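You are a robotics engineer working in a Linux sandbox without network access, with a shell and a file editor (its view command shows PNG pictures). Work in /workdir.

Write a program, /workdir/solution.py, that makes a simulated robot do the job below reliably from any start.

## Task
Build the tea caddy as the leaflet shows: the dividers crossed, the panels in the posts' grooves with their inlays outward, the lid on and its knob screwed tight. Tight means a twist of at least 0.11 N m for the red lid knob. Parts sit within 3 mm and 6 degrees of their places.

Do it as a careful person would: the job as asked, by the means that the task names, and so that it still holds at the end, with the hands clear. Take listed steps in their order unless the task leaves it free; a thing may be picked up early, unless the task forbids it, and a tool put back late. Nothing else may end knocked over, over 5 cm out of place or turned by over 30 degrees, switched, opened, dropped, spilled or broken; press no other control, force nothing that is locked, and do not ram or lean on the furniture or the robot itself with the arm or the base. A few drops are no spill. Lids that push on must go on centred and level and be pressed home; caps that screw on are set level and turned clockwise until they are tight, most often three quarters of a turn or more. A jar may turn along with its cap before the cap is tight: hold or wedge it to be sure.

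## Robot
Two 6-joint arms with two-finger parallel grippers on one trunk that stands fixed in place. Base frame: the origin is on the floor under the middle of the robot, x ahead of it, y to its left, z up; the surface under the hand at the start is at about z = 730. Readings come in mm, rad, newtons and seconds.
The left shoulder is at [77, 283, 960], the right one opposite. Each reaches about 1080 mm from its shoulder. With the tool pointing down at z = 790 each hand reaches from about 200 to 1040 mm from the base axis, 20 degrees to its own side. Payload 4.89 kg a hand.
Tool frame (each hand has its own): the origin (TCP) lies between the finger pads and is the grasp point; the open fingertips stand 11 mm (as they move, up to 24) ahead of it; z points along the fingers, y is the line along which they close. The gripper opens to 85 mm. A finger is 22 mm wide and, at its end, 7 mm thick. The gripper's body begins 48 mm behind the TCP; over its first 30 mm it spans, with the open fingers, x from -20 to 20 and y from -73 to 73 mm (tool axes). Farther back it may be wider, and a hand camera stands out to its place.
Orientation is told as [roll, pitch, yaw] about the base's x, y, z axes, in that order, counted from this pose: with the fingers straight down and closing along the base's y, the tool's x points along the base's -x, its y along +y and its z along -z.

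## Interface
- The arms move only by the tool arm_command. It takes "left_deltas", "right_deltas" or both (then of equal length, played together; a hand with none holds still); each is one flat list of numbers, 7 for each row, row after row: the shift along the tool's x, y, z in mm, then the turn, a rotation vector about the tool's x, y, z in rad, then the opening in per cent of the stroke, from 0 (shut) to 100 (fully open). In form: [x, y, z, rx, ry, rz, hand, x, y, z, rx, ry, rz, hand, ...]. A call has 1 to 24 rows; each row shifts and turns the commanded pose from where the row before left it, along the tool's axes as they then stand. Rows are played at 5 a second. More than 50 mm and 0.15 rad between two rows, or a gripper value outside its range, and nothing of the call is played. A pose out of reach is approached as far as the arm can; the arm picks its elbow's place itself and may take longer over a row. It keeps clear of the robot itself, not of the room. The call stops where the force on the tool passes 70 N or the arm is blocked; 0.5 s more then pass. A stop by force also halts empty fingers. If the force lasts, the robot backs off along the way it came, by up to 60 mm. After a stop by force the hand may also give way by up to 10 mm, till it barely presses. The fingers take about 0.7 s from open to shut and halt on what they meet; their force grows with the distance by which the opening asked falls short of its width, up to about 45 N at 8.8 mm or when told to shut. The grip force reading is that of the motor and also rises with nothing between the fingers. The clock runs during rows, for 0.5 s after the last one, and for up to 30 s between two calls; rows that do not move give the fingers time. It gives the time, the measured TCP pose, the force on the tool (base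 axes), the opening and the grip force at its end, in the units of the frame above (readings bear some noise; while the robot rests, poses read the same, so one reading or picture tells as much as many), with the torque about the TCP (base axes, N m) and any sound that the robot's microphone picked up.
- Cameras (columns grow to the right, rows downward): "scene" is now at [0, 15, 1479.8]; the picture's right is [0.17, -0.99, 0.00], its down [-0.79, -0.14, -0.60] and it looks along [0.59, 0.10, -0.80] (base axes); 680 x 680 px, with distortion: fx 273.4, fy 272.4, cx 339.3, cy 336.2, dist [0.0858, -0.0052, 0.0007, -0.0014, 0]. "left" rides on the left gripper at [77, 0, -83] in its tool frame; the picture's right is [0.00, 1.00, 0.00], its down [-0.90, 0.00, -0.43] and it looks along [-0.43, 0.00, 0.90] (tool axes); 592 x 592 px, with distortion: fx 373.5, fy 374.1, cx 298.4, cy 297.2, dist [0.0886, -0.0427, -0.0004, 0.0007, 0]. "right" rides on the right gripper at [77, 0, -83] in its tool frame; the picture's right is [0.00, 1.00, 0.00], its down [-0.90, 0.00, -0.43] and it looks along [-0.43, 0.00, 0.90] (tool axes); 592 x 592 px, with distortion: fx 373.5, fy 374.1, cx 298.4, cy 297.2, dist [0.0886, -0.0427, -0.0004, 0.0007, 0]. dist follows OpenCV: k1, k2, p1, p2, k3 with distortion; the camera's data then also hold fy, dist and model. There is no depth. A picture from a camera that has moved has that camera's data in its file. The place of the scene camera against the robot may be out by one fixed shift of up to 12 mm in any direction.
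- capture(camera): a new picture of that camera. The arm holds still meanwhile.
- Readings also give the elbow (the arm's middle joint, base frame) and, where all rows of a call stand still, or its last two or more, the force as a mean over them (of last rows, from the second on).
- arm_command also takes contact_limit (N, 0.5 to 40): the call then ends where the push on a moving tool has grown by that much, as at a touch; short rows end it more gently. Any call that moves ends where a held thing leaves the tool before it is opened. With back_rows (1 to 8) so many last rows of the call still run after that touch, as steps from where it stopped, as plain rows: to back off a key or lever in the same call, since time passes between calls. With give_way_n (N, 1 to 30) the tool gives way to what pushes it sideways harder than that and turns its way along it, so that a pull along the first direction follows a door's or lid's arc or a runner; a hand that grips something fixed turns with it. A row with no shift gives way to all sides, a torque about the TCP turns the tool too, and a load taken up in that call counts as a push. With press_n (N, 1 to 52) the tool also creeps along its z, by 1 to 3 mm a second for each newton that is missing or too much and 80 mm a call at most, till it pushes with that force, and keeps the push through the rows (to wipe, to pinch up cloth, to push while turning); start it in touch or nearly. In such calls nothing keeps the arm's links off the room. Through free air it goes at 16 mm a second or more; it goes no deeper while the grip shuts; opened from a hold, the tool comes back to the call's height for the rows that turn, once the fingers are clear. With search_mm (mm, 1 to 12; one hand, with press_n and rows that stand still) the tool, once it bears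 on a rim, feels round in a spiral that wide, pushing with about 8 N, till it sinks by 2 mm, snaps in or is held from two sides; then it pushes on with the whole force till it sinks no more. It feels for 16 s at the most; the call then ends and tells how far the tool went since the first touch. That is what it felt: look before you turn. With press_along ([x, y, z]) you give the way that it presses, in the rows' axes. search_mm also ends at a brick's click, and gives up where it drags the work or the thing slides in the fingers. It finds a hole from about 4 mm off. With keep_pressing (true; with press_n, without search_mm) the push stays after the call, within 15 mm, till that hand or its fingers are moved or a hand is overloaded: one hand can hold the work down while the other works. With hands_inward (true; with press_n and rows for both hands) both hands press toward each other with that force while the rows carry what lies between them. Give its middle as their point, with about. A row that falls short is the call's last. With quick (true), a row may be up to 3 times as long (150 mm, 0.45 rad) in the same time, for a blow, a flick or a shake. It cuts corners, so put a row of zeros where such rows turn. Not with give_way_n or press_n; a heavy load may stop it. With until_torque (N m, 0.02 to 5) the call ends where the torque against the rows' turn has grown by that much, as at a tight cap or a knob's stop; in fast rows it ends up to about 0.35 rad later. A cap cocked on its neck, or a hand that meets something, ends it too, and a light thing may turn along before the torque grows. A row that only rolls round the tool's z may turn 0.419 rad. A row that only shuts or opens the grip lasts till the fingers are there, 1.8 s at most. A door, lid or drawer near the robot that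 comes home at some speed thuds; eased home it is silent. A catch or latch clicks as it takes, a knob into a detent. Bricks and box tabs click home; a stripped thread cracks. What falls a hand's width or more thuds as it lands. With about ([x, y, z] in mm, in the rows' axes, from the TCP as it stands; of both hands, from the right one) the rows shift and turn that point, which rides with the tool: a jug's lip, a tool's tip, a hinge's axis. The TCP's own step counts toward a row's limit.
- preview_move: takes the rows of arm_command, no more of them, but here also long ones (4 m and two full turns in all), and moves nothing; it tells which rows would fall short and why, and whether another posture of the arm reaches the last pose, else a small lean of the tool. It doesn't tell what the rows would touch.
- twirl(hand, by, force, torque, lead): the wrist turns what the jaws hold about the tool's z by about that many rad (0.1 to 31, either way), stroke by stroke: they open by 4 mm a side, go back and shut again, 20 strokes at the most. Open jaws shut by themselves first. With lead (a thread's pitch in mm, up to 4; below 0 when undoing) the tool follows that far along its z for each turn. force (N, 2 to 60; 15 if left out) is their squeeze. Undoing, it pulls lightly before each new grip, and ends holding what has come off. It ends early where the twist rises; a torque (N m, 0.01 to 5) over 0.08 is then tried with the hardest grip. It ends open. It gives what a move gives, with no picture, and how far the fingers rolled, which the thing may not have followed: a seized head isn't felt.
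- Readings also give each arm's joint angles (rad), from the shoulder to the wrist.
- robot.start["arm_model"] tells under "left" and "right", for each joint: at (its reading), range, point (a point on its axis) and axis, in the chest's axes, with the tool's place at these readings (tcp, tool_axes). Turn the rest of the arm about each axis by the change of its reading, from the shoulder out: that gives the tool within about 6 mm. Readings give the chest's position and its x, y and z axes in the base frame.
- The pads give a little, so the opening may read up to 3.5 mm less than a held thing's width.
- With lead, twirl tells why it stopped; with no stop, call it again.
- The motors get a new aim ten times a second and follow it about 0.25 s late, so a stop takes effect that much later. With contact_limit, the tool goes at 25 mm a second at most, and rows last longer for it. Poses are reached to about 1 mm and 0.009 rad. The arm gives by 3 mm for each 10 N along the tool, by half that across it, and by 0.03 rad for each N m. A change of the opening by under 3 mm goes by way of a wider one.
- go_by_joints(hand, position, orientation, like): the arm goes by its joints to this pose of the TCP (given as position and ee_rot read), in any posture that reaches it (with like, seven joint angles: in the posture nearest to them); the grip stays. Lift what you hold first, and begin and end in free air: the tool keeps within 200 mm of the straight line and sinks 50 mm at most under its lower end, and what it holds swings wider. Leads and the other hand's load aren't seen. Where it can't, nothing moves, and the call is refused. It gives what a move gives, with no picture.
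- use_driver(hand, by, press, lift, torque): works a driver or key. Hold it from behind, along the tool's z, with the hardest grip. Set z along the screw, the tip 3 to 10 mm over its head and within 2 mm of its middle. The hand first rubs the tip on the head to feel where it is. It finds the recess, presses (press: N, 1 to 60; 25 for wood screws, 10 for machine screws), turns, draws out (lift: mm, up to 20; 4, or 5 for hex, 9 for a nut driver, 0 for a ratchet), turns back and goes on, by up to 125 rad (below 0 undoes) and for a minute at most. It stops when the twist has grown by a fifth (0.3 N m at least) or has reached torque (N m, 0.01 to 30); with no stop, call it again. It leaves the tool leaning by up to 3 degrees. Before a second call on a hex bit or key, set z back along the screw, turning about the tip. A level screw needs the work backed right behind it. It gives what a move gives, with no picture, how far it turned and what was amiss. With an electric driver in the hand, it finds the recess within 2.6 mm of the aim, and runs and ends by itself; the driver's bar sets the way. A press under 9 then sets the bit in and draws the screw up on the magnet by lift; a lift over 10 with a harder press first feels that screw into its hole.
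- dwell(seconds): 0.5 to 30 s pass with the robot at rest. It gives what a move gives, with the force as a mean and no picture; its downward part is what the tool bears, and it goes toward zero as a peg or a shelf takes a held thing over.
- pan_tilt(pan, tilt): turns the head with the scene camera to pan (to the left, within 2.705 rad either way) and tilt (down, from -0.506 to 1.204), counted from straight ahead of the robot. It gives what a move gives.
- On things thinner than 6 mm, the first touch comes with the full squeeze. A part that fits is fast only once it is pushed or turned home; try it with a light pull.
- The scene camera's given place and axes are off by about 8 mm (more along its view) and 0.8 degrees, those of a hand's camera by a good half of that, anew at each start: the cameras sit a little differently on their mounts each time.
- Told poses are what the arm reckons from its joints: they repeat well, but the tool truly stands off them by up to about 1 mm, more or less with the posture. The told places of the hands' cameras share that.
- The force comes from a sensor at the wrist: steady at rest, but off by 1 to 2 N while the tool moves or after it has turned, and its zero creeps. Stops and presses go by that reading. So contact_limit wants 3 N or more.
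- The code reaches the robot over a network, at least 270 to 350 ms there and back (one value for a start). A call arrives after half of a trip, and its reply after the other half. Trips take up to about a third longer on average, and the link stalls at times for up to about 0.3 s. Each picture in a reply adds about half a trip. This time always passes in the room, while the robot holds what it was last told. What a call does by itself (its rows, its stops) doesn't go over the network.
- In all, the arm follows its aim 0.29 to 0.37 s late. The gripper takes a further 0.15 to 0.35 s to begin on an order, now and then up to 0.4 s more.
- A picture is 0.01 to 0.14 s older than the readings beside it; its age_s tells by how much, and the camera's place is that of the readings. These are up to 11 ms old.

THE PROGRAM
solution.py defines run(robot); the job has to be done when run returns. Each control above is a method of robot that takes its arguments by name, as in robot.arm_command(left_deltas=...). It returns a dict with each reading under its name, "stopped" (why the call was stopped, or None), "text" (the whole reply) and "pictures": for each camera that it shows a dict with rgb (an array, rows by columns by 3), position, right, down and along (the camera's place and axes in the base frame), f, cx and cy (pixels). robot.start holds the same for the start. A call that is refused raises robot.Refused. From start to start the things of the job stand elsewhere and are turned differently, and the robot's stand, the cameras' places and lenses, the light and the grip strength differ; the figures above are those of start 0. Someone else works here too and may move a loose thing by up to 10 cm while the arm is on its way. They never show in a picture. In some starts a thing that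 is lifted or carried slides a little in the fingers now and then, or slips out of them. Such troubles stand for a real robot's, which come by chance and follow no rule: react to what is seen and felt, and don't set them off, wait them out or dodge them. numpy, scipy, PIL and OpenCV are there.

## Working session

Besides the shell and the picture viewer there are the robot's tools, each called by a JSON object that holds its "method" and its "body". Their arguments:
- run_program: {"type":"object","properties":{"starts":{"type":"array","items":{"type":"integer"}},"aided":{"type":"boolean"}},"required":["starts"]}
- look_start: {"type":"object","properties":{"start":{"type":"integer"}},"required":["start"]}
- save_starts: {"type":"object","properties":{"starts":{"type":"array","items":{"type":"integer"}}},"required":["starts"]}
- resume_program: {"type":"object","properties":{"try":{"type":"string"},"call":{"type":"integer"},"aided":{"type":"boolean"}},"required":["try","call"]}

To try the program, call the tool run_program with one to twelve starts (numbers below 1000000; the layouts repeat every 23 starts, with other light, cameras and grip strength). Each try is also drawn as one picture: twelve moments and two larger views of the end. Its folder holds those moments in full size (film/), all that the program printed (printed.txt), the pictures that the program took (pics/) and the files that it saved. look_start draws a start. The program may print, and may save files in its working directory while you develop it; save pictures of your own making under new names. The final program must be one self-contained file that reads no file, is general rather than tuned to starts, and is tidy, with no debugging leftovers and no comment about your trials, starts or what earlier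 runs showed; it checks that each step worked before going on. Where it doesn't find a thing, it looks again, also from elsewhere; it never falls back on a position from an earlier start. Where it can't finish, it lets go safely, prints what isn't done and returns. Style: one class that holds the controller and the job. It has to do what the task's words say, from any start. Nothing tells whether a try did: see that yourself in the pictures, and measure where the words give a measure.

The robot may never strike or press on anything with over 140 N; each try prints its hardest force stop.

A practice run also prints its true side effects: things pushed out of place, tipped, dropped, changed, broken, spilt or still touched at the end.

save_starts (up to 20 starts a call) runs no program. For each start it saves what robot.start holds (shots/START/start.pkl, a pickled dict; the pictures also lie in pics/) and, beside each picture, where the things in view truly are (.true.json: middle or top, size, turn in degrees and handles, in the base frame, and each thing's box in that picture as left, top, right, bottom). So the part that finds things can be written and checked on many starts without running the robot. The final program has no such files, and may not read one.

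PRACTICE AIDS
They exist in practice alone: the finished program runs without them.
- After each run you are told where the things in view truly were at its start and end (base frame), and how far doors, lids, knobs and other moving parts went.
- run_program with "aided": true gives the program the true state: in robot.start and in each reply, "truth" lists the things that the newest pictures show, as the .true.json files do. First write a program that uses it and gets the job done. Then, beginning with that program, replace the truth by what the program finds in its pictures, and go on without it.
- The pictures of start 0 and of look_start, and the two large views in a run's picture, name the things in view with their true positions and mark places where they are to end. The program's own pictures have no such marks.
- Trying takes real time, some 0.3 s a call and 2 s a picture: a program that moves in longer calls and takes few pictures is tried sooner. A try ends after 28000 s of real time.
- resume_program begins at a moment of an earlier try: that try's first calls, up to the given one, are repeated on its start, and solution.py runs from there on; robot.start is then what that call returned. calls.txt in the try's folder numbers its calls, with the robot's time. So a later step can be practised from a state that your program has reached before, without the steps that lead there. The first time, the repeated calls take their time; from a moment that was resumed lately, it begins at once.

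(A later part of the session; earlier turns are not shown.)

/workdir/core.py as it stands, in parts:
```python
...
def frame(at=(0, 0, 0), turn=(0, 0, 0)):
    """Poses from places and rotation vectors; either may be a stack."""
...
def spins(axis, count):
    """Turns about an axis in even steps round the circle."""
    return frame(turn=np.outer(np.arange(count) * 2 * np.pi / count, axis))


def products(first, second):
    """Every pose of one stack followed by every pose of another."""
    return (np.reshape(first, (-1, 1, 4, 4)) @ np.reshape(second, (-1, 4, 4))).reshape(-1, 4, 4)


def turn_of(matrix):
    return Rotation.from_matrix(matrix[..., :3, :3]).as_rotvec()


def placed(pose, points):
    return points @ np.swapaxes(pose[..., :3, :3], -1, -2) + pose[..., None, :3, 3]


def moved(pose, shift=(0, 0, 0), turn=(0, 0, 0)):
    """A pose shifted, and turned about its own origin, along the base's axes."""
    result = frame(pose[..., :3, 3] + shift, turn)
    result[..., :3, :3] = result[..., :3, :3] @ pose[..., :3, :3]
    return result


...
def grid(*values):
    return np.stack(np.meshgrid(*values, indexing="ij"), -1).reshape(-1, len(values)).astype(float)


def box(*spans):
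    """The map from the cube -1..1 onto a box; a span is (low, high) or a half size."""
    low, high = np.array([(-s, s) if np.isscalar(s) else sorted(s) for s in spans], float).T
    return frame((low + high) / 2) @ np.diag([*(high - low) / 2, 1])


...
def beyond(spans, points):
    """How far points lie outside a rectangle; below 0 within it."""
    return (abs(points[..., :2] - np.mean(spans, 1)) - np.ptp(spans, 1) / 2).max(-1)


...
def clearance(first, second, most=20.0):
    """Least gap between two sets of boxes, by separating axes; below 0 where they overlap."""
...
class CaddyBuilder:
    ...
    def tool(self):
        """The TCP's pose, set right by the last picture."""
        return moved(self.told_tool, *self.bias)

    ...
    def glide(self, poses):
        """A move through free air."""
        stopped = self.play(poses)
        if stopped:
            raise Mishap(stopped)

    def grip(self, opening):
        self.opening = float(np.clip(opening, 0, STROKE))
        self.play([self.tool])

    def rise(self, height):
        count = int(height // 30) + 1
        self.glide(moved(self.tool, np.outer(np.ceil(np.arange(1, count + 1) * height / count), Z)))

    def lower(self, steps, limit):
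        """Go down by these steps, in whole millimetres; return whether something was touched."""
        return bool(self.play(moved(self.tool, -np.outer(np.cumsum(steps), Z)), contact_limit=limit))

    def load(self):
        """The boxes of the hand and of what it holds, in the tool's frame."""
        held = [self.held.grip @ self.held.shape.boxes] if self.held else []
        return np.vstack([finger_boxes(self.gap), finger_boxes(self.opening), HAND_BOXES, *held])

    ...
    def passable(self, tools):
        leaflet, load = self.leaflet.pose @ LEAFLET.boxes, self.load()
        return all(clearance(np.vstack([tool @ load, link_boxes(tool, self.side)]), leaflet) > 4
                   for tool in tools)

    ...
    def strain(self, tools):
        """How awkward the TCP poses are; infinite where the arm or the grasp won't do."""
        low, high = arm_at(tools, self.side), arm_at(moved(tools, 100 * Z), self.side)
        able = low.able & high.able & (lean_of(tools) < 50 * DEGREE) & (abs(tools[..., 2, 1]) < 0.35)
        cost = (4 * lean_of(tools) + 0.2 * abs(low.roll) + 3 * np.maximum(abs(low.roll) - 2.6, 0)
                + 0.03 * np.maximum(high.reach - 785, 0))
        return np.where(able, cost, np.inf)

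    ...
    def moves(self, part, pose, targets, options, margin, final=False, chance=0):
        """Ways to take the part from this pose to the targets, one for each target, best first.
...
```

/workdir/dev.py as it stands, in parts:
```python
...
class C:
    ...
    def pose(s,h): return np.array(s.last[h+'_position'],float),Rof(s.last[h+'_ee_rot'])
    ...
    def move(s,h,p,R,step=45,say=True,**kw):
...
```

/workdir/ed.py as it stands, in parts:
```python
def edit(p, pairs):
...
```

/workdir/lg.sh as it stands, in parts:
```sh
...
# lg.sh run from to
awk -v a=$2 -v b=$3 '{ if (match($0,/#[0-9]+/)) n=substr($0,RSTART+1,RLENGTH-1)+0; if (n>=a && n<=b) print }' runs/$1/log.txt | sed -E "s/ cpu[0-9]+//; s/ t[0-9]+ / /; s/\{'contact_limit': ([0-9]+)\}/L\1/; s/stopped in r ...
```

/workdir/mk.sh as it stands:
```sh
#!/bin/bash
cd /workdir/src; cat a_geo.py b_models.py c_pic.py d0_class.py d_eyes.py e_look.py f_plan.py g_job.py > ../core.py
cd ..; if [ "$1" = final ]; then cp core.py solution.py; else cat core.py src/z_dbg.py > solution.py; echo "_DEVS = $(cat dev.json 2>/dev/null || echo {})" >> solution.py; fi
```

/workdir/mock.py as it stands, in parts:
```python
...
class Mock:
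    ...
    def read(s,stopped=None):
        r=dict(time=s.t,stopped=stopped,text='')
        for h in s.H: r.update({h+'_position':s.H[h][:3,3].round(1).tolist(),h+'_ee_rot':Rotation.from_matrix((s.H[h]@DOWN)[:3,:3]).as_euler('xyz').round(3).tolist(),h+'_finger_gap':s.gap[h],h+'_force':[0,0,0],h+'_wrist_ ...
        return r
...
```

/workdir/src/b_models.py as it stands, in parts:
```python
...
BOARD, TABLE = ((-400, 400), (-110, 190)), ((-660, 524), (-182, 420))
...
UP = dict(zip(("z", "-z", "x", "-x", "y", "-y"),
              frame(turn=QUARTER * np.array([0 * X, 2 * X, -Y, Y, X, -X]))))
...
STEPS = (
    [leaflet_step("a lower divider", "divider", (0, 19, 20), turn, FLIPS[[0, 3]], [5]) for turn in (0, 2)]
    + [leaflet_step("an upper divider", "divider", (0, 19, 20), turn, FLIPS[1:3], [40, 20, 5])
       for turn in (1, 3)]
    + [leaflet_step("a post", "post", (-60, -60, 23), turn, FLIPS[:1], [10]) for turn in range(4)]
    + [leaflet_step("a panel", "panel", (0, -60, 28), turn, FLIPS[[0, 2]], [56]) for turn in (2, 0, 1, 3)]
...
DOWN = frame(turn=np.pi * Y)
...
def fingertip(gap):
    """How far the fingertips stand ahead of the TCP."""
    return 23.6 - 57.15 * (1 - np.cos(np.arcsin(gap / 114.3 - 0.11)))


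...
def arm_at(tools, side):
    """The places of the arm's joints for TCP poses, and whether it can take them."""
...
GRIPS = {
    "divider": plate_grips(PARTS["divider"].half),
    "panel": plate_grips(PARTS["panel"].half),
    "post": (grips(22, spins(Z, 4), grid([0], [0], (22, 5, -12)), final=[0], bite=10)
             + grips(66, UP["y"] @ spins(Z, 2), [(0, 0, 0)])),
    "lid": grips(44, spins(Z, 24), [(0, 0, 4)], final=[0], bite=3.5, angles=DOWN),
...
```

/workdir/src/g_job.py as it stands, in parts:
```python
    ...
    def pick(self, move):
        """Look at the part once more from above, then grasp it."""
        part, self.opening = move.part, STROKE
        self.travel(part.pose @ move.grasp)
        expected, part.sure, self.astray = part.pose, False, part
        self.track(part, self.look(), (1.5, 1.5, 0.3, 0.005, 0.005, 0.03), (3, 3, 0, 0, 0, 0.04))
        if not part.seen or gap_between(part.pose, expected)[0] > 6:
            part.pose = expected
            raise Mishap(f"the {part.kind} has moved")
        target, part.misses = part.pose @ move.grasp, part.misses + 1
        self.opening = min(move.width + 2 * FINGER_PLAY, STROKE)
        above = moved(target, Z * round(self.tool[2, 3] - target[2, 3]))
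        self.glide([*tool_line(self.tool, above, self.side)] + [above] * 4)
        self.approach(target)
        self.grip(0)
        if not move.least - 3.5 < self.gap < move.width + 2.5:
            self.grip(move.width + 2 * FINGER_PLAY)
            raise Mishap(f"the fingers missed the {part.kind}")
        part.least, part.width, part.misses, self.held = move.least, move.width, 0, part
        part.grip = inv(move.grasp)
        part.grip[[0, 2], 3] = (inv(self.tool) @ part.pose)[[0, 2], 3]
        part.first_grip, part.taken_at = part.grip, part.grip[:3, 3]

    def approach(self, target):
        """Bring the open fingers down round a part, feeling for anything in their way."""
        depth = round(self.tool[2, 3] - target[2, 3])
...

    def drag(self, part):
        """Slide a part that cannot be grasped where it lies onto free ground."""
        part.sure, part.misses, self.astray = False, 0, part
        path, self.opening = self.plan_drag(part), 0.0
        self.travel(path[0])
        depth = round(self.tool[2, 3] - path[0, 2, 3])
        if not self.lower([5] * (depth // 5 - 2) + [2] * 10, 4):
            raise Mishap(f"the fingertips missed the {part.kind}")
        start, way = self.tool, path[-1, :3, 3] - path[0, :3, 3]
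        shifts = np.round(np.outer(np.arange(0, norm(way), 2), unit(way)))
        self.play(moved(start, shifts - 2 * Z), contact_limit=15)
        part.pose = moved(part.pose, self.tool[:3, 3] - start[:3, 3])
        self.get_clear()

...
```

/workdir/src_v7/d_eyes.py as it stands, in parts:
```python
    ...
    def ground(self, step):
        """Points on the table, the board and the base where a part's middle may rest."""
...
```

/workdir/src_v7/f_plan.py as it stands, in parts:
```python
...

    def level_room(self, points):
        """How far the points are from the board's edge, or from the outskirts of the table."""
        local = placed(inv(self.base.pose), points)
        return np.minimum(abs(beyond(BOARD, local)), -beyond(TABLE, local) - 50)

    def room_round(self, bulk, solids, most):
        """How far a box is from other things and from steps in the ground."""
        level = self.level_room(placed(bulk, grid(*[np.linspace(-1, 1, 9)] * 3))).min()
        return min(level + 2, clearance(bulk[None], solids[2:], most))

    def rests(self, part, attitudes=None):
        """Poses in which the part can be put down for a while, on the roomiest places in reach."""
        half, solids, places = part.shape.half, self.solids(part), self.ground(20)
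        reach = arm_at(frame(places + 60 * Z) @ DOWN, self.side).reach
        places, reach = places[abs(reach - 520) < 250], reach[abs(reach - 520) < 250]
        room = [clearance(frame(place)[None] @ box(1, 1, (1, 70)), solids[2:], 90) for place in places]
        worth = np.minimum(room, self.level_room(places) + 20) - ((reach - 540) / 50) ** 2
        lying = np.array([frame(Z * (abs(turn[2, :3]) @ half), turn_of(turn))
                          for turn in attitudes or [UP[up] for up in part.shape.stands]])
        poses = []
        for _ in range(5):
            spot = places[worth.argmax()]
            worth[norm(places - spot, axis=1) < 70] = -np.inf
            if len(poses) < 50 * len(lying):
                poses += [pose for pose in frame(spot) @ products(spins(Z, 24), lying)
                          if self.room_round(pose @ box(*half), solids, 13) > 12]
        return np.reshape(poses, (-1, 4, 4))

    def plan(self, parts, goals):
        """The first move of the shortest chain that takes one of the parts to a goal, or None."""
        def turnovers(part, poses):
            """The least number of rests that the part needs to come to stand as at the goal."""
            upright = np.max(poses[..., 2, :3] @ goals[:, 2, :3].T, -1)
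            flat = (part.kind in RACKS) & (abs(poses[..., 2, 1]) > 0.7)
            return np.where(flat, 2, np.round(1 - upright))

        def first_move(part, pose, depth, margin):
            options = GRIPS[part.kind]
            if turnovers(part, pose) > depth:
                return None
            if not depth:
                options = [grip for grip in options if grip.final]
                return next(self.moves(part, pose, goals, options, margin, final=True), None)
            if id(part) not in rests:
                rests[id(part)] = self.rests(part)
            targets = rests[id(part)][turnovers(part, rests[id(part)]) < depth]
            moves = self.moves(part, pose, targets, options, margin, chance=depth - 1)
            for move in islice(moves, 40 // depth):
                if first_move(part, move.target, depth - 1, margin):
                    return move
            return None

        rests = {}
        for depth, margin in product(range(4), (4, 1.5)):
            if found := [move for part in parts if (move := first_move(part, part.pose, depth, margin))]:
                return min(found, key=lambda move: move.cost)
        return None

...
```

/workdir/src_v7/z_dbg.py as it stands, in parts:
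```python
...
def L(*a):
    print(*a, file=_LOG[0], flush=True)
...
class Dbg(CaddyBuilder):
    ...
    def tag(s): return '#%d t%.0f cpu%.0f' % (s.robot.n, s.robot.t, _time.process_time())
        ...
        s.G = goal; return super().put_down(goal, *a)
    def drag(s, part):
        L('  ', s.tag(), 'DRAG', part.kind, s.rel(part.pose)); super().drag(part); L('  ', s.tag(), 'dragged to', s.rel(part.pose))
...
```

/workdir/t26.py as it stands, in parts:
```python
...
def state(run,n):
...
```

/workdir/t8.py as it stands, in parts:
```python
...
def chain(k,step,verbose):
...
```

```bash
cd /workdir; grep -n "def ground" -A12 src/d_eyes.py; python3 - <<'E'
from ed import edit
edit('f_plan.py', [
(('    def level_room(self, points):','    def room_round'),
'''    def inland(self, points):
        """How far the points are from the table's edge."""
        return -beyond(TABLE, placed(inv(self.base.pose), points))

    def level_room(self, points):
        """How far the points are from the board's edge, or from the outskirts of the table."""
        return np.minimum(abs(beyond(BOARD, placed(inv(self.base.pose), points))), self.inland(points) - 50)

'''),
(('    def rests(self, part, attitudes=None):','    def plan(self'),
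'''    def rests(self, part, attitudes=None):
        """Poses in which the part can be put down for a while, on the roomiest places in reach."""
        def safe(pose):
            """Whether there is room round the part, and it would stay on the table if it toppled."""
            fall = 2.8 * (abs(pose[2, :3]) @ half) * pose[:3, half.argmin()]
            return (self.inland(pose[:3, 3] + np.array([fall, -fall])).min() > 0
                    and self.room_round(pose @ box(*half), solids, 13) > 12)

        half, solids, places = part.shape.half, self.solids(part), self.ground(20)
        reach = arm_at(frame(places + 60 * Z) @ DOWN, self.side).reach
        places, reach = places[abs(reach - 520) < 250], reach[abs(reach - 520) < 250]
        room = [clearance(frame(place)[None] @ box(1, 1, (1, 70)), solids[2:], 90) for place in places]
        worth = (np.minimum(room, self.level_room(places) + 20) - ((reach - 540) / 50) ** 2
                 + np.minimum(self.inland(places), 170) / 3)
        lying = np.array([frame(Z * (abs(turn[2, :3]) @ half), turn_of(turn))
                          for turn in attitudes or [UP[up] for up in part.shape.stands]])
        poses = []
        for _ in range(5):
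            spot = places[worth.argmax()]
            worth[norm(places - spot, axis=1) < 70] = -np.inf
            if len(poses) < 50 * len(lying):
                poses += filter(safe, frame(spot) @ products(spins(Z, 24), lying))
        return np.reshape(poses, (-1, 4, 4))

''')])
edit('g_job.py', [
("""        self.approach(target)
        self.grip(0)
""","""        self.approach(target)
        if part.shape.half @ abs(part.pose[2, :3]) < 5:
            self.skim(move.width)
        self.grip(0)
"""),
("""    def drag(self, part):""",'''    def skim(self, width):
        """Feel for the ground beside a flat part, so that the fingertips shut just over it."""
        advance = int(np.ceil((fingertip(self.gap) - fingertip(width)) * self.tool[2, 2]))
        self.lower([1] * (advance + 4), 5)
        self.rise(advance)

    def drag(self, part):''')])
E
./mk.sh; export OMP_NUM_THREADS=1; timeout 500 python3 t30.py 2>&1 | tail -8; cat t26.py | head -40; ls shots | head -30 | tr '\n' ' '
```

```text
165:    def ground(self, step):
166-        """Points on the table, the board and the base where a part's middle may rest."""
167-        places, points = grid(*[np.arange(*span, step) for span in TABLE]), []
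168-        for spans, top in ((((-48, 48),) * 2, 5), (((-80, 80),) * 2, 0), (BOARD, BOARD_TOP),
169-                           (TABLE, TABLE_TOP)):
170-            points.append(np.insert(places[beyond(spans, places) < 7], 2, top, axis=1))
171-            places = places[beyond(spans, places) > 0]
172-        return placed(self.base.pose, np.vstack(points))
173-
174-    def rack_poses(self, part):
175-        """The poses in which the part stands in a rack of its kind."""
176-        if part.kind not in RACKS:
177-            return np.zeros((0, 4, 4))
017_start100 plan False 1s
    panel [-185.09    3.05   11.65] [ 0.07 -0.11 -0.17] -> [240.   258.     3.11] [  -0.05   -0.14 -105.17] 7.064363845703251 [ 0.  0. 47.] 1.4787793334710982e-06
017_start105 plan False 1s
    divider [-198.59   -6.85   14.04] [   0.      1.05 -179.52] -> [160.   -42.     4.03] [-0.53 -0.53 90.47] 5.469613538834297 [55. -0. 15.] 0.0
017_start104 plan True 1s
    divider [360.02  77.99 -13.92] [-72.93  63.53 -63.41] -> [340.   -2.   39.5] [ 69.3   69.27 -69.3 ] 40.0 [ 26. -23.  -0.] 45.01733517620819
017_start105 plan True 0s
    divider [140.45  59.03 -13.65] [ 75.7  -58.38 -58.24] -> [340.  -42.   39.5] [-69.29  69.28  69.29] 40.0 [26. 23. -0.] 45.02469173435953
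from rp import *
import time
def state(run,n):
    St={s[0]:s for s in stream(f'/workdir/runs/{run}/state.pkl')}
    k=min(m for m in St if m>n)
    _,side,mount,base,leaf,tint,parts=St[k][:7]
    b=S.CaddyBuilder(types.SimpleNamespace(start={}))
    b.side,b.mount,b.base.pose,b.leaflet.pose,b.board_tint=side,mount,base,leaf,tint
    for p,(kind,pose,held,fg,step) in zip(b.parts,parts):
        p.pose=pose; p.step=next((s for s in S.STEPS if s.name==step),None)
    return b
def near(b,at):
    return min([p for p in b.parts if p.pose is not None],key=lambda p:S.norm((S.inv(b.base.pose)@p.pose)[:3,3]-at))
if __name__=='__main__':
    b=state('017_start104',162); p=near(b,(360,78,-14)); goals=b.base.pose@S.STEPS[3].poses
    R=b.rests(p); print(len(R), np.unique((S.inv(b.base.pose)@R)[:,:2,3].round(),axis=0))
    up=np.max(R[:,2,:3]@goals[:,2,:3].T,-1); onend=R[abs(R[:,2,0])>0.9]
    t=time.time(); M=list(b.moves(p,p.pose,onend,S.GRIPS['divider'],4)); print(len(M),time.time()-t)
    for m in M[:30]:
        edge=R[up>0.9]
        M2=list(S.islice(b.moves(p,m.target,edge,S.GRIPS['divider'],4),20))
        print(rel(m.target,b.base.pose),m.target[2,:3].round(),'%.1f'%m.cost,len(M2),[bool(next(b.moves(p,m2.target,goals,[g for g in S.GRIPS['divider'] if g.final],4,True),None)) for m2 in M2[:5]])
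0 1 10 11 12 13 14 15 16 17 18 19 2 20 21 22 23 24 25 3 4 5 6 7 8 9 
```

```bash
cd /workdir; export OMP_NUM_THREADS=1; cat > t32.py <<'E'
from t26 import *
import sys
g=np.random.default_rng(1)
for run in ['020_start%d'%s for s in range(200,206)]+['021_start%d'%s for s in range(206,212)]:
    out=[]
    b=state(run,33)
    edge=sorted(round(float(b.inland(p.pose[None,:3,3])[0])) for p in b.parts if p.pose is not None)[:3]
    for kind,step in (('divider',2),('panel',8)):
      for rep in range(2):
        b=state(run,33); p=[q for q in b.parts if q.kind==kind and not q.step][-1]
        for _ in range(200):
            xy=g.uniform((100,-80),(380,160)); pose=b.base.pose@S.frame((*xy,-16+p.shape.half[1]),g.uniform(0,6.3)*S.Z)@S.UP['y']
            if S.clearance(pose@p.shape.boxes,b.solids(p)[2:])>15: break
        p.pose=pose; t=time.time(); chain=[]
        for k in range(5):
            m=b.plan([p],b.base.pose@S.STEPS[step].poses)
            if m is None: chain.append('NONE'); break
            if m.final: break
            chain.append('%d'%b.inland(m.target[None,:3,3])[0]+'e'*int(abs(m.target[2,0])>.9)); p.pose=m.target
        out.append('%s %s %.0fs'%(kind[0],'>'.join(chain),time.time()-t))
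    print(run,edge,' | '.join(out),flush=True)
E
timeout 560 python3 t32.py
```

```text
020_start200 [42, 61, 113] d 182e>182 1s | d 162>182e>182 4s | p 182e>182 1s | p 182e>182 1s
020_start201 [117, 125, 146] d NONE 47s | d NONE 52s | p NONE 53s | p NONE 58s
020_start202 [22, 77, 117] d NONE 64s | d NONE 68s | p NONE 95s | p NONE 99s
```

```bash
cd /workdir; export OMP_NUM_THREADS=1; head -12 rp.py; cat > t33.py <<'E'
from t26 import *
g=np.random.default_rng(1)
b=state('020_start201',33); p=[q for q in b.parts if q.kind=='divider'][-1]
print([(q.kind,(S.inv(b.base.pose)@q.pose)[:2,3].round()) for q in b.parts if q.kind not in S.RACKS], (S.inv(b.base.pose)@b.leaflet.pose)[:2,3])
R=b.rests(p); print(len(R), np.unique((S.inv(b.base.pose)@R)[:,:2,3].round(),axis=0,return_counts=True))
goals=b.base.pose@S.STEPS[2].poses
for spot in np.unique((S.inv(b.base.pose)@R)[:,:2,3].round(),axis=0):
    Q=R[S.norm((S.inv(b.base.pose)@R)[:,:2,3]-spot,axis=1)<2]
    up=np.max(Q[:,2,:3]@goals[:,2,:3].T,-1); onend=Q[abs(Q[:,2,0])>0.9]; edge=Q[up>0.9]
    ok=[bool(next(b.moves(p,e,goals,[g for g in S.GRIPS['divider'] if g.final],4,True),None)) for e in edge]
    ok2=[bool(next(b.moves(p,e,edge,S.GRIPS['divider'],4),None)) for e in onend]
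    print(spot,len(onend),len(edge),sum(ok),sum(ok2))
E
timeout 300 python3 t33.py
```

```text
import importlib, sys, types, numpy as np, cv2
cv2.setNumThreads(1)
np.set_printoptions(precision=2, suppress=True, linewidth=200)
import core as S
from rl import *
_cache={}
def load(run, keep=None):
    if run not in _cache or keep is not None:
        _cache[run]=(calls(run,keep), {s[0]:s for s in stream(f'/workdir/runs/{run}/state.pkl')})
    return _cache[run]
def replay(run,n,by_base=False,data=None):
    C,St=data or load(run,{n})
[('lid', array([208., -57.])), ('post', array([126., 208.])), ('post', array([162., 123.])), ('post', array([264., 115.])), ('post', array([196., 166.])), ('knob', array([355., -36.]))] [  1.19 274.38]
320 (array([[140.,  58.],
       [220.,  78.],
       [300.,  18.],
       [320., 158.],
       [340.,  78.]]), array([ 48,  52,  56,  60, 104]))
[140.  58.] 48 0 0 0
[220.  78.] 48 2 0 0
[300.  18.] 48 4 0 6
[320. 158.] 48 6 0 8
[340.  78.] 48 18 0 4
```

```bash
cd /workdir; export OMP_NUM_THREADS=1; python3 - <<'E'
s=open('t32.py').read()
s=s.replace("b=state(run,33); p=","b=state(run,33)\n        for q in b.parts:\n            if q.pose is not None and q.pose[2,3]>800: q.pose=None\n        p=").replace("and not q.step][-1]","and not q.step and q.pose is not None][-1]")
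open('t32.py','w').write(s)
E
timeout 560 python3 t32.py
```

```text
020_start200 [42, 61, 113] d 182e>182 1s | d 162>182e>182 4s | p 182e>182 1s | p 182e>182 1s
020_start201 [117, 125, 146] d 199e>183 1s | d 240e>183 1s | p 240e>183 1s | p 240e>183 2s
020_start202 [22, 77, 117] d 284e>260 1s | d 284e>260 2s | p 260e>260 1s | p 284e>260 1s
020_start203 [45, 83, 117] d 243e>180 2s | d 203e>180 1s | p 203e>180 1s | p 180e>180 1s
020_start204 [48, 90, 96] d 163e>260 1s | d 163e>260 1s | p 203e>260 1s | p 203e>260 1s
020_start205 [17, 19, 44] d 264e>160 1s | d 264e>160 1s | p 144e>160 1s | p 144e>160 2s
021_start206 [35, 117, 155] d 164e>180 1s | d 164e>180 1s | p 164e>180 1s | p 164e>180 1s
021_start207 [13, 26, 117] d 162e>204 1s | d 162e>204 1s | p 162e>204 1s | p 162e>204 1s
021_start208 [28, 39, 54] d 139e>184 1s | d 139e>139 1s | p 139e>139 1s | p 139e>139 1s
021_start209 [15, 50, 117] d 180e>180 1s | d 119e>180 1s | p 119e>180 1s | p 119e>180 1s
021_start210 [35, 42, 117] d 162e>179 1s | d 162e>179 1s | p 162e>179 1s | p 162e>179 1s
021_start211 [29, 99, 117] d 179e>140 1s | d 140e>140 1s | p 140e>140 1s | p 140e>140 1s
```

```bash
cd /workdir; python3 - <<'E'
from ed import edit
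edit('g_job.py', [
("""        part.first_grip, part.taken_at = part.grip, part.grip[:3, 3]
""","""        part.first_grip, part.taken_at = part.grip, part.grip[:3, 3]
        if self.inland(part.pose[None, :3, 3])[0] < 70:
            self.draw_inland()
"""),
("""    def drag(self, part):""",'''    def draw_inland(self):
        """Take the held part away from the table's edge before it is lifted high, if the way is free."""
        place, shifts = self.held.pose[None, :3, 3], 45 * grid(range(-2, 3), range(-2, 3), [0])
        gains = self.inland(place + shifts) - self.inland(place)
        for shift in shifts[np.argsort(-gains)[:np.sum(gains > 25)]]:
            path = moved(self.tool, 16 * Z + np.outer((0, 0, 0.2, 0.4, 0.6, 0.8, 1), shift))
            if (np.isfinite(self.strain(path)).all() and self.passable(path)
                    and clearance(products(path, self.load()), self.solids(self.held)) > 6):
                return self.glide(path)

    def drag(self, part):''')])
edit('z_dbg.py', [("    def drag(s, part):","""    def draw_inland(s):
        a = s.inland(s.held.pose[None, :3, 3])[0]; super().draw_inland(); L('  ', s.tag(), 'INLAND %.0f > %.0f' % (a, s.inland(s.held.pose[None, :3, 3])[0]))
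    def skim(s, w):
        a = s.tool[2, 3]; super().skim(w); L('  ', s.tag(), 'SKIM dz %.1f' % (s.tool[2, 3] - a))
    def drag(s, part):""")])
E
echo '{}' > dev.json; ./mk.sh; export OMP_NUM_THREADS=1; sed -n 1,200p mock.py | grep -n -E "log|argv" | head; for s in 7 0 2; do timeout 180 python3 mock.py $s 2>&1 | tail -2; grep -h -E "INLAND|SKIM" mock*.txt log.txt /tmp/mock*.txt 2>/dev/null | head -5; done; ls -t | head -5
```

```text
117:    for a in sys.argv[1:]:
The caddy is built.
7 sim 755 s, 407 calls, cpu 77, picks 19, minc 99.0 14
   #190 t324 cpu51 INLAND 49 > 139
   #211 t354 cpu55 INLAND 54 > 54
The caddy is built.
0 sim 774 s, 412 calls, cpu 88, picks 19, minc 99.0 14
   #175 t275 cpu41 INLAND 12 > 12
   #333 t539 cpu71 INLAND 26 > 90
   #190 t324 cpu51 INLAND 49 > 139
   #211 t354 cpu55 INLAND 54 > 54
The caddy is built.
2 sim 858 s, 457 calls, cpu 112, picks 21, minc 99.0 14
   #175 t275 cpu41 INLAND 12 > 12
   #333 t539 cpu71 INLAND 26 > 90
   #151 t248 cpu39 INLAND 49 > 81
   #194 t323 cpu47 INLAND 24 > 119
   #190 t324 cpu51 INLAND 49 > 139
m3.png
solution.py
core.py
dev.json
t32.py
```

```bash
cd /workdir; python3 - <<'E'
from ed import edit
edit('g_job.py', [("45 * grid(range(-2, 3), range(-2, 3), [0])","30 * grid(range(-3, 4), range(-3, 4), [0])"),("np.sum(gains > 25)","np.sum(gains > 20)")])
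E
echo '{}' > dev.json; ./mk.sh; export OMP_NUM_THREADS=1; sed -n 112,125p mock.py; rm -f /tmp/mock*.txt; (timeout 280 python3 mock.py 0 2>&1 | tail -2) & timeout 280 python3 mock.py 7 2>&1 | tail -2; wait; grep -E "INLAND|SKIM" /tmp/mock*.txt; echo '{"any": {"random": 2, "upto": 3}}' > dev.json; ./mk.sh
```

```text
                if q.kind=='knob': nrm=unit((l-(0,0,3))@q.pose[:3,:3].T)
            img[sl][ok]=cc*(.72+nrm@np.array([.1,.06,.28]))[:,None]; dep[sl][ok]=t0[ok]
        p['rgb']=np.clip(cv2.GaussianBlur(img,(0,0),.7)+s.rng.normal(size=img.shape)*1.5,0,255).astype(np.uint8); s.last=p['rgb']
        return dict(pictures={camera:p})
if __name__=='__main__':
    for a in sys.argv[1:]:
        n,*d=a.split(','); m=Mock(int(n),{int(x.split(':')[0]):(int(x.split(':')[1]),x.split(':')[2]) for x in d}); t=time.time()
        b=S.run(m,False,f'/tmp/mock{n}.txt'); print(a,'sim %.0f s, %d calls, cpu %.0f, picks %d, minc %.1f'%(m.t,b.robot.n,time.time()-t,m.np,m.minc),sum(p.step is not None for p in b.parts),flush=True)
        cv2.imwrite('/workdir/m3.png',m.last[::-1,::-1,::-1])
The caddy is built.
7 sim 758 s, 408 calls, cpu 76, picks 19, minc 99.0 14
The caddy is built.
0 sim 774 s, 412 calls, cpu 83, picks 19, minc 99.0 14
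/tmp/mock0.txt:   #175 t275 cpu39 INLAND 12 > 12
/tmp/mock0.txt:   #333 t539 cpu67 INLAND 26 > 90
/tmp/mock7.txt:   #190 t324 cpu52 INLAND 49 > 139
/tmp/mock7.txt:   #212 t357 cpu55 INLAND 54 > 84
```

{"method": "run_program", "body": {"starts": [206,111,112,113], "aided": true}}

```text
start 206: the program ran to its end; ended at 649 s after 338 calls; force stops 0; side effects: none; picture: runs/022_start206/film.png
truly, at the start (base frame, mm): grooved corner post middle [695.0, 358.0, 763.0], turned 19.0 degrees; inlaid side panel middle [824.0, 371.0, 767.0], turned -135.0 degrees; slotted divider middle [923.0, 470.0, 759.0], turned -135.0 degrees; grooved corner post middle [856.0, 157.0, 772.0], turned -56.0 degrees; inlaid side panel middle [872.0, 323.0, 767.0], turned -135.0 degrees; slotted divider middle [971.0, 422.0, 759.0], turned -135.0 degrees; grooved corner post middle [795.0, -29.0, 763.0], turned 44.0 degrees; inlaid side panel middle [920.0, 275.0, 767.0], turned -135.0 degrees; slotted divider middle [1019.0, 374.0, 759.0], turned -135.0 degrees; grooved corner post middle [550.0, 44.0, 772.0], turned 41.0 degrees; inlaid side panel middle [968.0, 227.0, 767.0], turned -135.0 degrees; slotted divider middle [1067.0, 326.0, 759.0], turned -135.0 degrees; veneered caddy lid middle [685.0, -78.0, 756.0], turned -146.0 degrees; red lid knob middle [614.0, 57.0, 754.0], turned -79.0 degrees
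truly, at the end (base frame, mm): grooved corner post middle [695.0, 358.0, 763.0], turned 19.0 degrees; inlaid side panel middle [824.0, 371.0, 767.0], turned -135.0 degrees; slotted divider middle [753.0, 180.0, 775.0], turned 45.0 degrees; grooved corner post middle [856.0, 157.0, 772.0], turned -56.0 degrees; inlaid side panel middle [872.0, 323.0, 767.0], turned -135.0 degrees; slotted divider middle [726.0, 206.0, 775.0], turned -135.0 degrees; grooved corner post middle [795.0, -29.0, 763.0], turned 44.0 degrees; inlaid side panel middle [920.0, 275.0, 767.0], turned -135.0 degrees; slotted divider middle [753.0, 206.0, 775.0], turned 135.0 degrees; grooved corner post middle [550.0, 44.0, 772.0], turned 41.0 degrees; inlaid side panel middle [968.0, 227.0, 767.0], turned -135.0 degrees; slotted divider middle [726.0, 179.0, 775.0], turned -45.0 degrees; veneered caddy lid middle [685.0, -79.0, 756.0], turned -146.0 degrees; red lid knob middle [615.0, 57.0, 754.0], turned -79.0 degrees; rough oak board middle [679.0, -651.0, 791.0], turned 45.0 degrees
a lower divider: the divider slipped out of the fingers
an upper divider: the divider slipped out of the fingers
Stopped: dev end
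Not done: a post, a post, a post, a post, a panel, a panel, a panel, a panel, the lid, the knob

start 111: the program ran to its end; ended at 928 s after 401 calls; force stops 0; side effects: none; picture: runs/022_start111/film.png
truly, at the start (base frame, mm): grooved corner post middle [771.0, 420.0, 763.0], turned 144.0 degrees; inlaid side panel middle [824.0, 371.0, 767.0], turned -135.0 degrees; slotted divider middle [923.0, 470.0, 759.0], turned -135.0 degrees; grooved corner post middle [752.0, -57.0, 772.0], turned -110.0 degrees; inlaid side panel middle [872.0, 323.0, 767.0], turned -135.0 degrees; slotted divider middle [971.0, 422.0, 759.0], turned -135.0 degrees; grooved corner post middle [831.0, -49.0, 763.0], turned 37.0 degrees; inlaid side panel middle [920.0, 275.0, 767.0], turned -135.0 degrees; slotted divider middle [1019.0, 374.0, 759.0], turned -135.0 degrees; grooved corner post middle [733.0, 14.0, 772.0], turned -20.0 degrees; inlaid side panel middle [968.0, 227.0, 767.0], turned -135.0 degrees; slotted divider middle [1067.0, 326.0, 759.0], turned -135.0 degrees; veneered caddy lid middle [575.0, 80.0, 756.0], turned 81.0 degrees; red lid knob middle [420.0, 16.0, 754.0], turned 97.0 degrees; caddy base middle [739.0, 194.0, 749.0], turned -135.0 degrees; caddy parts board middle [767.0, 166.0, 740.0], turned -135.0 degrees
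truly, at the end (base frame, mm): grooved corner post middle [771.0, 420.0, 763.0], turned 144.0 degrees; inlaid side panel middle [824.0, 371.0, 767.0], turned -135.0 degrees; slotted divider middle [725.0, 208.0, 775.0], turned -135.0 degrees; grooved corner post middle [752.0, -57.0, 772.0], turned -110.0 degrees; inlaid side panel middle [872.0, 323.0, 767.0], turned -135.0 degrees; slotted divider middle [752.0, 181.0, 775.0], turned -135.0 degrees; grooved corner post middle [831.0, -49.0, 763.0], turned 37.0 degrees; inlaid side panel middle [920.0, 275.0, 767.0], turned -135.0 degrees; slotted divider middle [752.0, 208.0, 775.0], turned 135.0 degrees; grooved corner post middle [733.0, 14.0, 772.0], turned -20.0 degrees; inlaid side panel middle [968.0, 227.0, 767.0], turned -135.0 degrees; slotted divider middle [726.0, 181.0, 775.0], turned -45.0 degrees; veneered caddy lid middle [575.0, 80.0, 756.0], turned 81.0 degrees; red lid knob middle [420.0, 16.0, 754.0], turned 97.0 degrees; rough oak board middle [679.0, -651.0, 791.0], turned 45.0 degrees
a lower divider: the divider slipped out of the fingers
a lower divider: the divider slipped out of the fingers
a lower divider: the fingers missed the divider
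a lower divider: the divider slipped out of the fingers
a lower divider: the divider slipped out of the fingers
a lower divider: the divider slipped out of the fingers
a lower divider: the divider slipped out of the fingers
Stopped: dev end
Not done: a post, a post, a post, a post, a panel, a panel, a panel, a panel, the lid, the knob

start 112: the program ran to its end; ended at 1068 s after 420 calls; force stops 0; side effects: none; picture: runs/022_start112/film.png
truly, at the start (base frame, mm): grooved corner post middle [817.0, -60.0, 741.0], turned 116.0 degrees; inlaid side panel middle [824.0, 371.0, 767.0], turned -135.0 degrees; slotted divider middle [923.0, 470.0, 759.0], turned -135.0 degrees; grooved corner post middle [594.0, 180.0, 772.0], turned 120.0 degrees; inlaid side panel middle [872.0, 323.0, 767.0], turned -135.0 degrees; slotted divider middle [971.0, 422.0, 759.0], turned -135.0 degrees; grooved corner post middle [605.0, 250.0, 763.0], turned -173.0 degrees; inlaid side panel middle [920.0, 275.0, 767.0], turned -135.0 degrees; slotted divider middle [1019.0, 374.0, 759.0], turned -135.0 degrees; grooved corner post middle [706.0, -53.0, 772.0], turned 20.0 degrees; inlaid side panel middle [968.0, 227.0, 767.0], turned -135.0 degrees; slotted divider middle [1067.0, 326.0, 759.0], turned -135.0 degrees; veneered caddy lid middle [539.0, 75.0, 756.0], turned 52.0 degrees; red lid knob middle [450.0, -122.0, 745.0], turned -23.0 degrees; caddy base middle [739.0, 194.0, 749.0], turned -135.0 degrees; caddy parts board middle [767.0, 166.0, 740.0], turned -135.0 degrees
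truly, at the end (base frame, mm): grooved corner post middle [817.0, -60.0, 741.0], turned 116.0 degrees; inlaid side panel middle [824.0, 371.0, 767.0], turned -135.0 degrees; slotted divider middle [752.0, 181.0, 775.0], turned -135.0 degrees; grooved corner post middle [594.0, 180.0, 772.0], turned 120.0 degrees; inlaid side panel middle [872.0, 323.0, 767.0], turned -135.0 degrees; slotted divider middle [726.0, 208.0, 775.0], turned -135.0 degrees; grooved corner post middle [605.0, 250.0, 763.0], turned -173.0 degrees; inlaid side panel middle [920.0, 275.0, 767.0], turned -135.0 degrees; slotted divider middle [725.0, 181.0, 775.0], turned 135.0 degrees; grooved corner post middle [706.0, -53.0, 772.0], turned 20.0 degrees; inlaid side panel middle [968.0, 227.0, 767.0], turned -135.0 degrees; slotted divider middle [752.0, 208.0, 775.0], turned -45.0 degrees; veneered caddy lid middle [539.0, 75.0, 756.0], turned 52.0 degrees; red lid knob middle [450.0, -122.0, 745.0], turned -23.0 degrees; rough oak board middle [679.0, -651.0, 791.0], turned 45.0 degrees
an upper divider: the divider slipped out of the fingers
an upper divider: the divider slipped out of the fingers
an upper divider: no way was found to grasp the divider
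an upper divider: the divider slipped out of the fingers
an upper divider: the divider met something on the way down
an upper divider: the divider slipped out of the fingers
Stopped: dev end
Not done: a post, a post, a post, a post, a panel, a panel, a panel, a panel, the lid, the knob

start 113: the program ran to its end; ended at 632 s after 334 calls; force stops 0; side effects: none; picture: runs/022_start113/film.png
truly, at the start (base frame, mm): grooved corner post middle [1080.0, 262.0, 741.0], turned 58.0 degrees; inlaid side panel middle [788.0, 407.0, 767.0], turned -135.0 degrees; slotted divider middle [887.0, 506.0, 759.0], turned -135.0 degrees; grooved corner post middle [553.0, 312.0, 741.0], turned -122.0 degrees; inlaid side panel middle [837.0, 359.0, 767.0], turned -135.0 degrees; slotted divider middle [936.0, 457.0, 759.0], turned -135.0 degrees; grooved corner post middle [622.0, 378.0, 763.0], turned 48.0 degrees; inlaid side panel middle [885.0, 310.0, 767.0], turned -135.0 degrees; slotted divider middle [984.0, 409.0, 759.0], turned -135.0 degrees; grooved corner post middle [526.0, -78.0, 772.0], turned -112.0 degrees; inlaid side panel middle [933.0, 262.0, 767.0], turned -135.0 degrees; slotted divider middle [1032.0, 361.0, 759.0], turned -135.0 degrees; veneered caddy lid middle [576.0, 83.0, 756.0], turned 113.0 degrees; red lid knob middle [410.0, 132.0, 745.0], turned -87.0 degrees; caddy base middle [704.0, 230.0, 749.0], turned -135.0 degrees; caddy parts board middle [732.0, 202.0, 740.0], turned -135.0 degrees
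truly, at the end (base frame, mm): grooved corner post middle [1080.0, 262.0, 741.0], turned 58.0 degrees; inlaid side panel middle [788.0, 407.0, 767.0], turned -135.0 degrees; slotted divider middle [717.0, 216.0, 775.0], turned -135.0 degrees; grooved corner post middle [553.0, 312.0, 741.0], turned -122.0 degrees; inlaid side panel middle [836.0, 359.0, 767.0], turned -135.0 degrees; slotted divider middle [690.0, 243.0, 775.0], turned 45.0 degrees; grooved corner post middle [622.0, 378.0, 763.0], turned 48.0 degrees; inlaid side panel middle [885.0, 310.0, 767.0], turned -135.0 degrees; slotted divider middle [717.0, 243.0, 775.0], turned 135.0 degrees; grooved corner post middle [526.0, -78.0, 772.0], turned -112.0 degrees; inlaid side panel middle [933.0, 262.0, 767.0], turned -135.0 degrees; slotted divider middle [690.0, 216.0, 775.0], turned 135.0 degrees; veneered caddy lid middle [576.0, 83.0, 756.0], turned 113.0 degrees; red lid knob middle [410.0, 132.0, 745.0], turned -87.0 degrees; rough oak board middle [643.0, -615.0, 791.0], turned 45.0 degrees
a lower divider: the divider slipped out of the fingers
a lower divider: the divider slipped out of the fingers
a lower divider: the divider slipped out of the fingers
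Stopped: dev end
Not done: a post, a post, a post, a post, a panel, a panel, a panel, a panel, the lid, the knob
```

```bash
cd /workdir; for s in 206 111 112 113; do echo "--- $s"; grep -E "== |MISHAP|TEST|DRAG|dragged|SKIM|INLAND|pick |RESCUE|gap [0-9.]+$" runs/022_start$s/log.txt | sed -E "s/ t[0-9]+ cpu[0-9]+//; s/  +/ /g; s/\[ /[/g; s/ \]/]/g; s/([0-9])\.[0-9]*( |\])/\1\2/g; s/ roll.*//; s/divider //; s/Mishap//" | cut -c1-130 | awk '{ if ($2=="gap"||$2=="SKIM"||$2=="RESCUE") printf " | %s %s %s", $2,$3,$4; else printf "\n%s", $0 }'; echo; done
```

```text
--- 206

#31 == 0 a lower divider
 #31 pick [-324 -64 3] [0 0 0] final w 5 tcp [0 0 26] lean 0>0 | gap 4.8 
 #38 TEST DROP at [-23 12 92] [0 0 -0]
 #41 MISHAP ('the slipped out of the fingers')
 #49 pick [-16 38 7] [3 -125 -126] REST [140 -62 39] [35 84 -35] w 40 tcp [-16 22 0] lean 45>45 | SKIM dz -1.3 | gap 40.0 
 #76 pick [140 -62 39] [35 84 -35] REST [340 -2 4] [0 0 -59] w 5 tcp [-56 0 22] lean 45>45 | gap 4.8 
 #95 pick [339 -1 3] [-0 -0 119] final w 5 tcp [0 0 26] lean 0>0 | gap 4.8 
#121 == 1 a lower divider
 #121 pick [-324 3 4] [0 -0 -0] final w 5 tcp [2 -0 26] lean 7>8 | gap 4.8 
#148 == 2 an upper divider
 #148 pick [-324 70 4] [-179 -0 -0] REST [340 -2 4] [142 -109 -0] w 5 tcp [6 0 -25] lean 22>23 | gap 4.8 
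 #155 TEST DROP at [-272 64 94] [-179 -0 0]
 #158 MISHAP ('the slipped out of the fingers')
 #170 pick [-270 62 13] [-179 -0 0] final w 5 tcp [2 -0 -26] lean 8>8 | gap 4.8 
#195 == 3 an upper divider
 #195 pick [-324 139 3] [-179 -0 0] REST [340 -2 4] [109 142 0] w 5 tcp [53 0 -24] lean 30>30 | gap 4.8 
 #214 pick [338 -4 3] [-142 109 -0] final w 5 tcp [0 0 -26] lean 0>0 | gap 4.8 
#337 == 4 a post
--- 111

#31 == 0 a lower divider
 #31 pick [-324 -64 3] [0 0 0] final w 5 tcp [0 0 26] lean 0>0 | gap 4.8 
 #38 TEST DROP at [-165 -23 92] [0 -0 -0]
 #41 MISHAP ('the slipped out of the fingers') | RESCUE True 
 #49 pick [-152 -35 -8] [74 0 0] REST [340 -2 -8] [57 -57 -75] w 39 tcp [44 16 4] lean 0>0 | gap 21.2 
 #55 MISHAP ('the slipped out of the fingers')
 #64 pick [-153 -32 -13] [-0 127 -126] REST [340 -2 39] [58 75 -58] w 40 tcp [-58 -23 -0] lean 45>45 | SKIM dz -4.2 | gap 40.0 
 #93 pick [-324 2 4] [-0 0 0] final w 5 tcp [2 -0 26] lean 8>8 | gap 4.8 
#111 == 1 a lower divider
 #111 pick [405 16 -14] [-28 121 -118] REST [340 -2 39] [80 -61 80] w 40 tcp [-9 -18 -0] lean 38>45
 #117 MISHAP ('the fingers missed the divider')
 #126 pick [462 10 -22] [89 13 13] REST [280 138 39] [127 0 -127] w 40 tcp [-15 23 0] lean 45>45 | SKIM dz -0.4
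 #134 INLAND 61 > 167 | gap 40.0 
 #136 TEST DROP at [347 44 83] [88 13 13]
 #139 MISHAP ('the slipped out of the fingers')
 #147 pick [332 66 -13] [-12 120 -121] REST [280 138 39] [46 80 -46] w 40 tcp [-16 -23 0] lean 45>45 | SKIM dz -0.5 | gap 40.0 
 #175 pick [280 138 39] [46 80 -46] REST [340 -2 4] [0 0 -59] w 5 tcp [-56 0 22] lean 45>45 | gap 4.8 
 #194 pick [339 -1 3] [0 -0 120] final w 5 tcp [0 -0 26] lean 0>0 | gap 4.8 
 #200 MISHAP ('the slipped out of the fingers')
 #208 pick [363 2 -13] [-82 41 -42] REST [340 -2 39] [-69 -69 -69] w 40 tcp [16 -23 0] lean 45>45 | SKIM dz -0.3 | gap 40.0 
 #217 MISHAP ('the slipped out of the fingers')
 #225 pick [389 -87 -13] [-41 -101 101] REST [340 -2 39] [-80 61 80] w 40 tcp [-41 -23 -0] lean 45>45 | SKIM dz -3.1 | gap 40.0 
 #233 MISHAP ('the slipped out of the fingers')
 #241 pick [397 -90 -13] [86 -31 -31] REST [280 138 39] [69 -69 69] w 40 tcp [16 23 -0] lean 45>45 | SKIM dz -3.6 | gap 40.0 
 #270 pick [279 138 39] [69 -69 69] REST [340 -2 4] [0 0 120] w 5 tcp [56 0 22] lean 45>45 | gap 4.8 
 #289 pick [340 -2 3] [0 -0 -60] final w 5 tcp [0 0 26] lean 0>0 | gap 4.8 
#309 == 2 an upper divider
 #309 pick [-324 70 4] [-179 -0 0] REST [320 78 4] [142 -109 -0] w 5 tcp [6 0 -25] lean 23>23 | gap 4.8 
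 #328 pick [320 77 3] [-142 109 0] final w 5 tcp [-0 -0 -26] lean 0>0 | gap 4.8 
#352 == 3 an upper divider
 #352 pick [-324 138 4] [-179 0 0] REST [340 -2 4] [109 142 0] w 5 tcp [39 0 -23] lean 38>38 | gap 5.2 
 #371 pick [340 -3 3] [142 -109 -0] final w 5 tcp [0 0 -26] lean 0>0 | gap 4.8 
#400 == 4 a post
--- 112

#31 == 0 a lower divider
 #31 pick [-324 -64 3] [0 0 0] final w 5 tcp [0 0 26] lean 0>0 | gap 4.7 
#52 == 1 a lower divider
 #52 pick [-324 3 4] [0 0 0] final w 5 tcp [2 0 26] lean 8>8 | gap 4.7 
#73 == 2 an upper divider
 #73 pick [-324 70 4] [-179 -0 0] REST [320 118 4] [142 -109 -0] w 5 tcp [6 0 -25] lean 23>23 | gap 4.7 
 #80 TEST DROP at [-325 70 94] [-179 0 1]
 #83 MISHAP ('the slipped out of the fingers')
 #95 pick [-324 139 4] [-179 0 -0] REST [360 58 4] [90 155 0] w 5 tcp [53 0 -24] lean 30>30 | gap 4.7 
 #103 MISHAP ('the slipped out of the fingers') | RESCUE True 
 #111 pick [-298 52 -6] [-69 -1 2] REST [160 78 -6] [-68 7 -10] w 39 tcp [25 -15 6] lean 15>15 | gap 21.1  | RESCUE False 
 #130 DRAG [-326 138 3] [-179 0 -0]
 #130 MISHAP ('no way was found to grasp the divider')
 #138 pick [-325 138 3] [-179 0 -0] REST [360 -22 4] [109 142 0] w 5 tcp [39 0 -23] lean 37>37 | gap 4.7 
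 #157 pick [360 -21 3] [-143 109 -0] final w 5 tcp [0 0 -26] lean 0>0 | gap 4.7 
#197 == 3 an upper divider | RESCUE True 
 #197 pick [158 77 3] [0 -0 167] REST [360 58 4] [-0 -0 107] w 5 tcp [0 -0 5] lean 0>0 | gap 4.7 
 #204 TEST DROP at [174 76 93] [0 0 167]
 #207 MISHAP ('the slipped out of the fingers') | RESCUE True 
 #215 pick [199 74 3] [-0 -0 167] REST [360 58 4] [-0 -0 77] w 5 tcp [-0 -0 5] lean 0>0 | gap 4.7  | RESCUE True 
 #234 pick [359 58 3] [0 0 77] REST [320 118 4] [0 0 92] w 5 tcp [0 0 6] lean 0>0 | gap 4.7  | RESCUE True 
 #253 pick [320 118 3] [0 0 92] REST [320 118 4] [0 0 122] w 5 tcp [0 0 5] lean 0>0 | gap 4.7 
 #261 MISHAP ('the met something on the way down') | RESCUE True 
 #275 pick [320 117 3] [-0 -0 119] REST [160 78 4] [-0 -0 119] w 5 tcp [0 -0 5] lean 0>0 | gap 4.7  | RESCUE True 
 #295 pick [160 79 3] [0 -0 -60] REST [320 118 4] [-0 -0 -105] w 5 tcp [0 0 5] lean 0>0 | gap 4.7 
 #301 MISHAP ('the slipped out of the fingers')
 #309 pick [180 93 -13] [-81 46 -46] REST [360 58 -13] [-69 69 -69] w 40 tcp [-0 -22 0] lean 0>0 | SKIM dz -1.3 | gap 40.2 
 #330 pick [359 57 -13] [69 69 69] REST [320 118 39] [-58 -75 -58] w 40 tcp [-9 23 -0] lean 45>45 | SKIM dz -1.9 | gap 40.2 
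 #358 pick [318 118 39] [-80 60 78] REST [160 78 4] [180 -0 -0] w 5 tcp [-56 -0 -22] lean 45>45 | gap 4.7 
 #377 pick [160 79 3] [-0 -179 -0] final w 5 tcp [0 0 -26] lean 0>0 | gap 4.7 
#419 == 4 a post
--- 113

#31 == 0 a lower divider
 #31 pick [-324 -64 3] [0 0 0] final w 5 tcp [-0 0 26] lean 0>0 | gap 4.8 
 #38 TEST DROP at [-48 5 93] [-0 0 0]
 #41 MISHAP ('the slipped out of the fingers')
 #49 pick [-46 6 24] [0 -0 0] final w 5 tcp [0 0 26] lean 0>0 | gap 4.8 
#67 == 1 a lower divider
 #67 pick [-324 2 4] [0 0 0] final w 5 tcp [0 0 26] lean 0>0 | gap 4.8 
 #74 TEST DROP at [-38 -16 94] [-0 -0 0]
 #77 MISHAP ('the slipped out of the fingers')
 #85 pick [-30 -38 7] [-0 126 -127] REST [260 138 -13] [-89 11 -11] w 40 tcp [42 -22 0] lean 0>0 | SKIM dz -4.2 | gap 40.0 
 #107 pick [260 137 -13] [15 119 119] REST [360 258 30] [110 -29 110] w 40 tcp [16 23 -0] lean 45>45 | SKIM dz -2.4 | gap 40.0 
 #115 MISHAP ('the slipped out of the fingers')
 #123 pick [252 141 -13] [8 123 123] REST [360 258 30] [110 -29 110] w 40 tcp [16 22 -0] lean 45>45 | SKIM dz -1.0 | gap 40.0 
 #150 pick [359 258 30] [110 -29 110] REST [340 -22 4] [0 0 135] w 5 tcp [56 0 22] lean 45>45 | gap 4.8 
 #169 pick [339 -21 3] [0 0 -44] final w 5 tcp [0 0 26] lean 0>0 | gap 4.8 
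#189 == 2 an upper divider
 #189 pick [-324 70 4] [-179 0 -0] final w 5 tcp [2 0 -26] lean 7>8 | gap 4.8 
#292 == 3 an upper divider
 #292 pick [-324 138 4] [-179 0 0] REST [340 -22 4] [142 -109 -0] w 5 tcp [21 -0 -25] lean 23>22 | gap 4.8 
 #311 pick [340 -18 3] [-142 109 -0] final w 5 tcp [-0 0 -26] lean 0>0 | gap 4.8 
#333 == 4 a post
```

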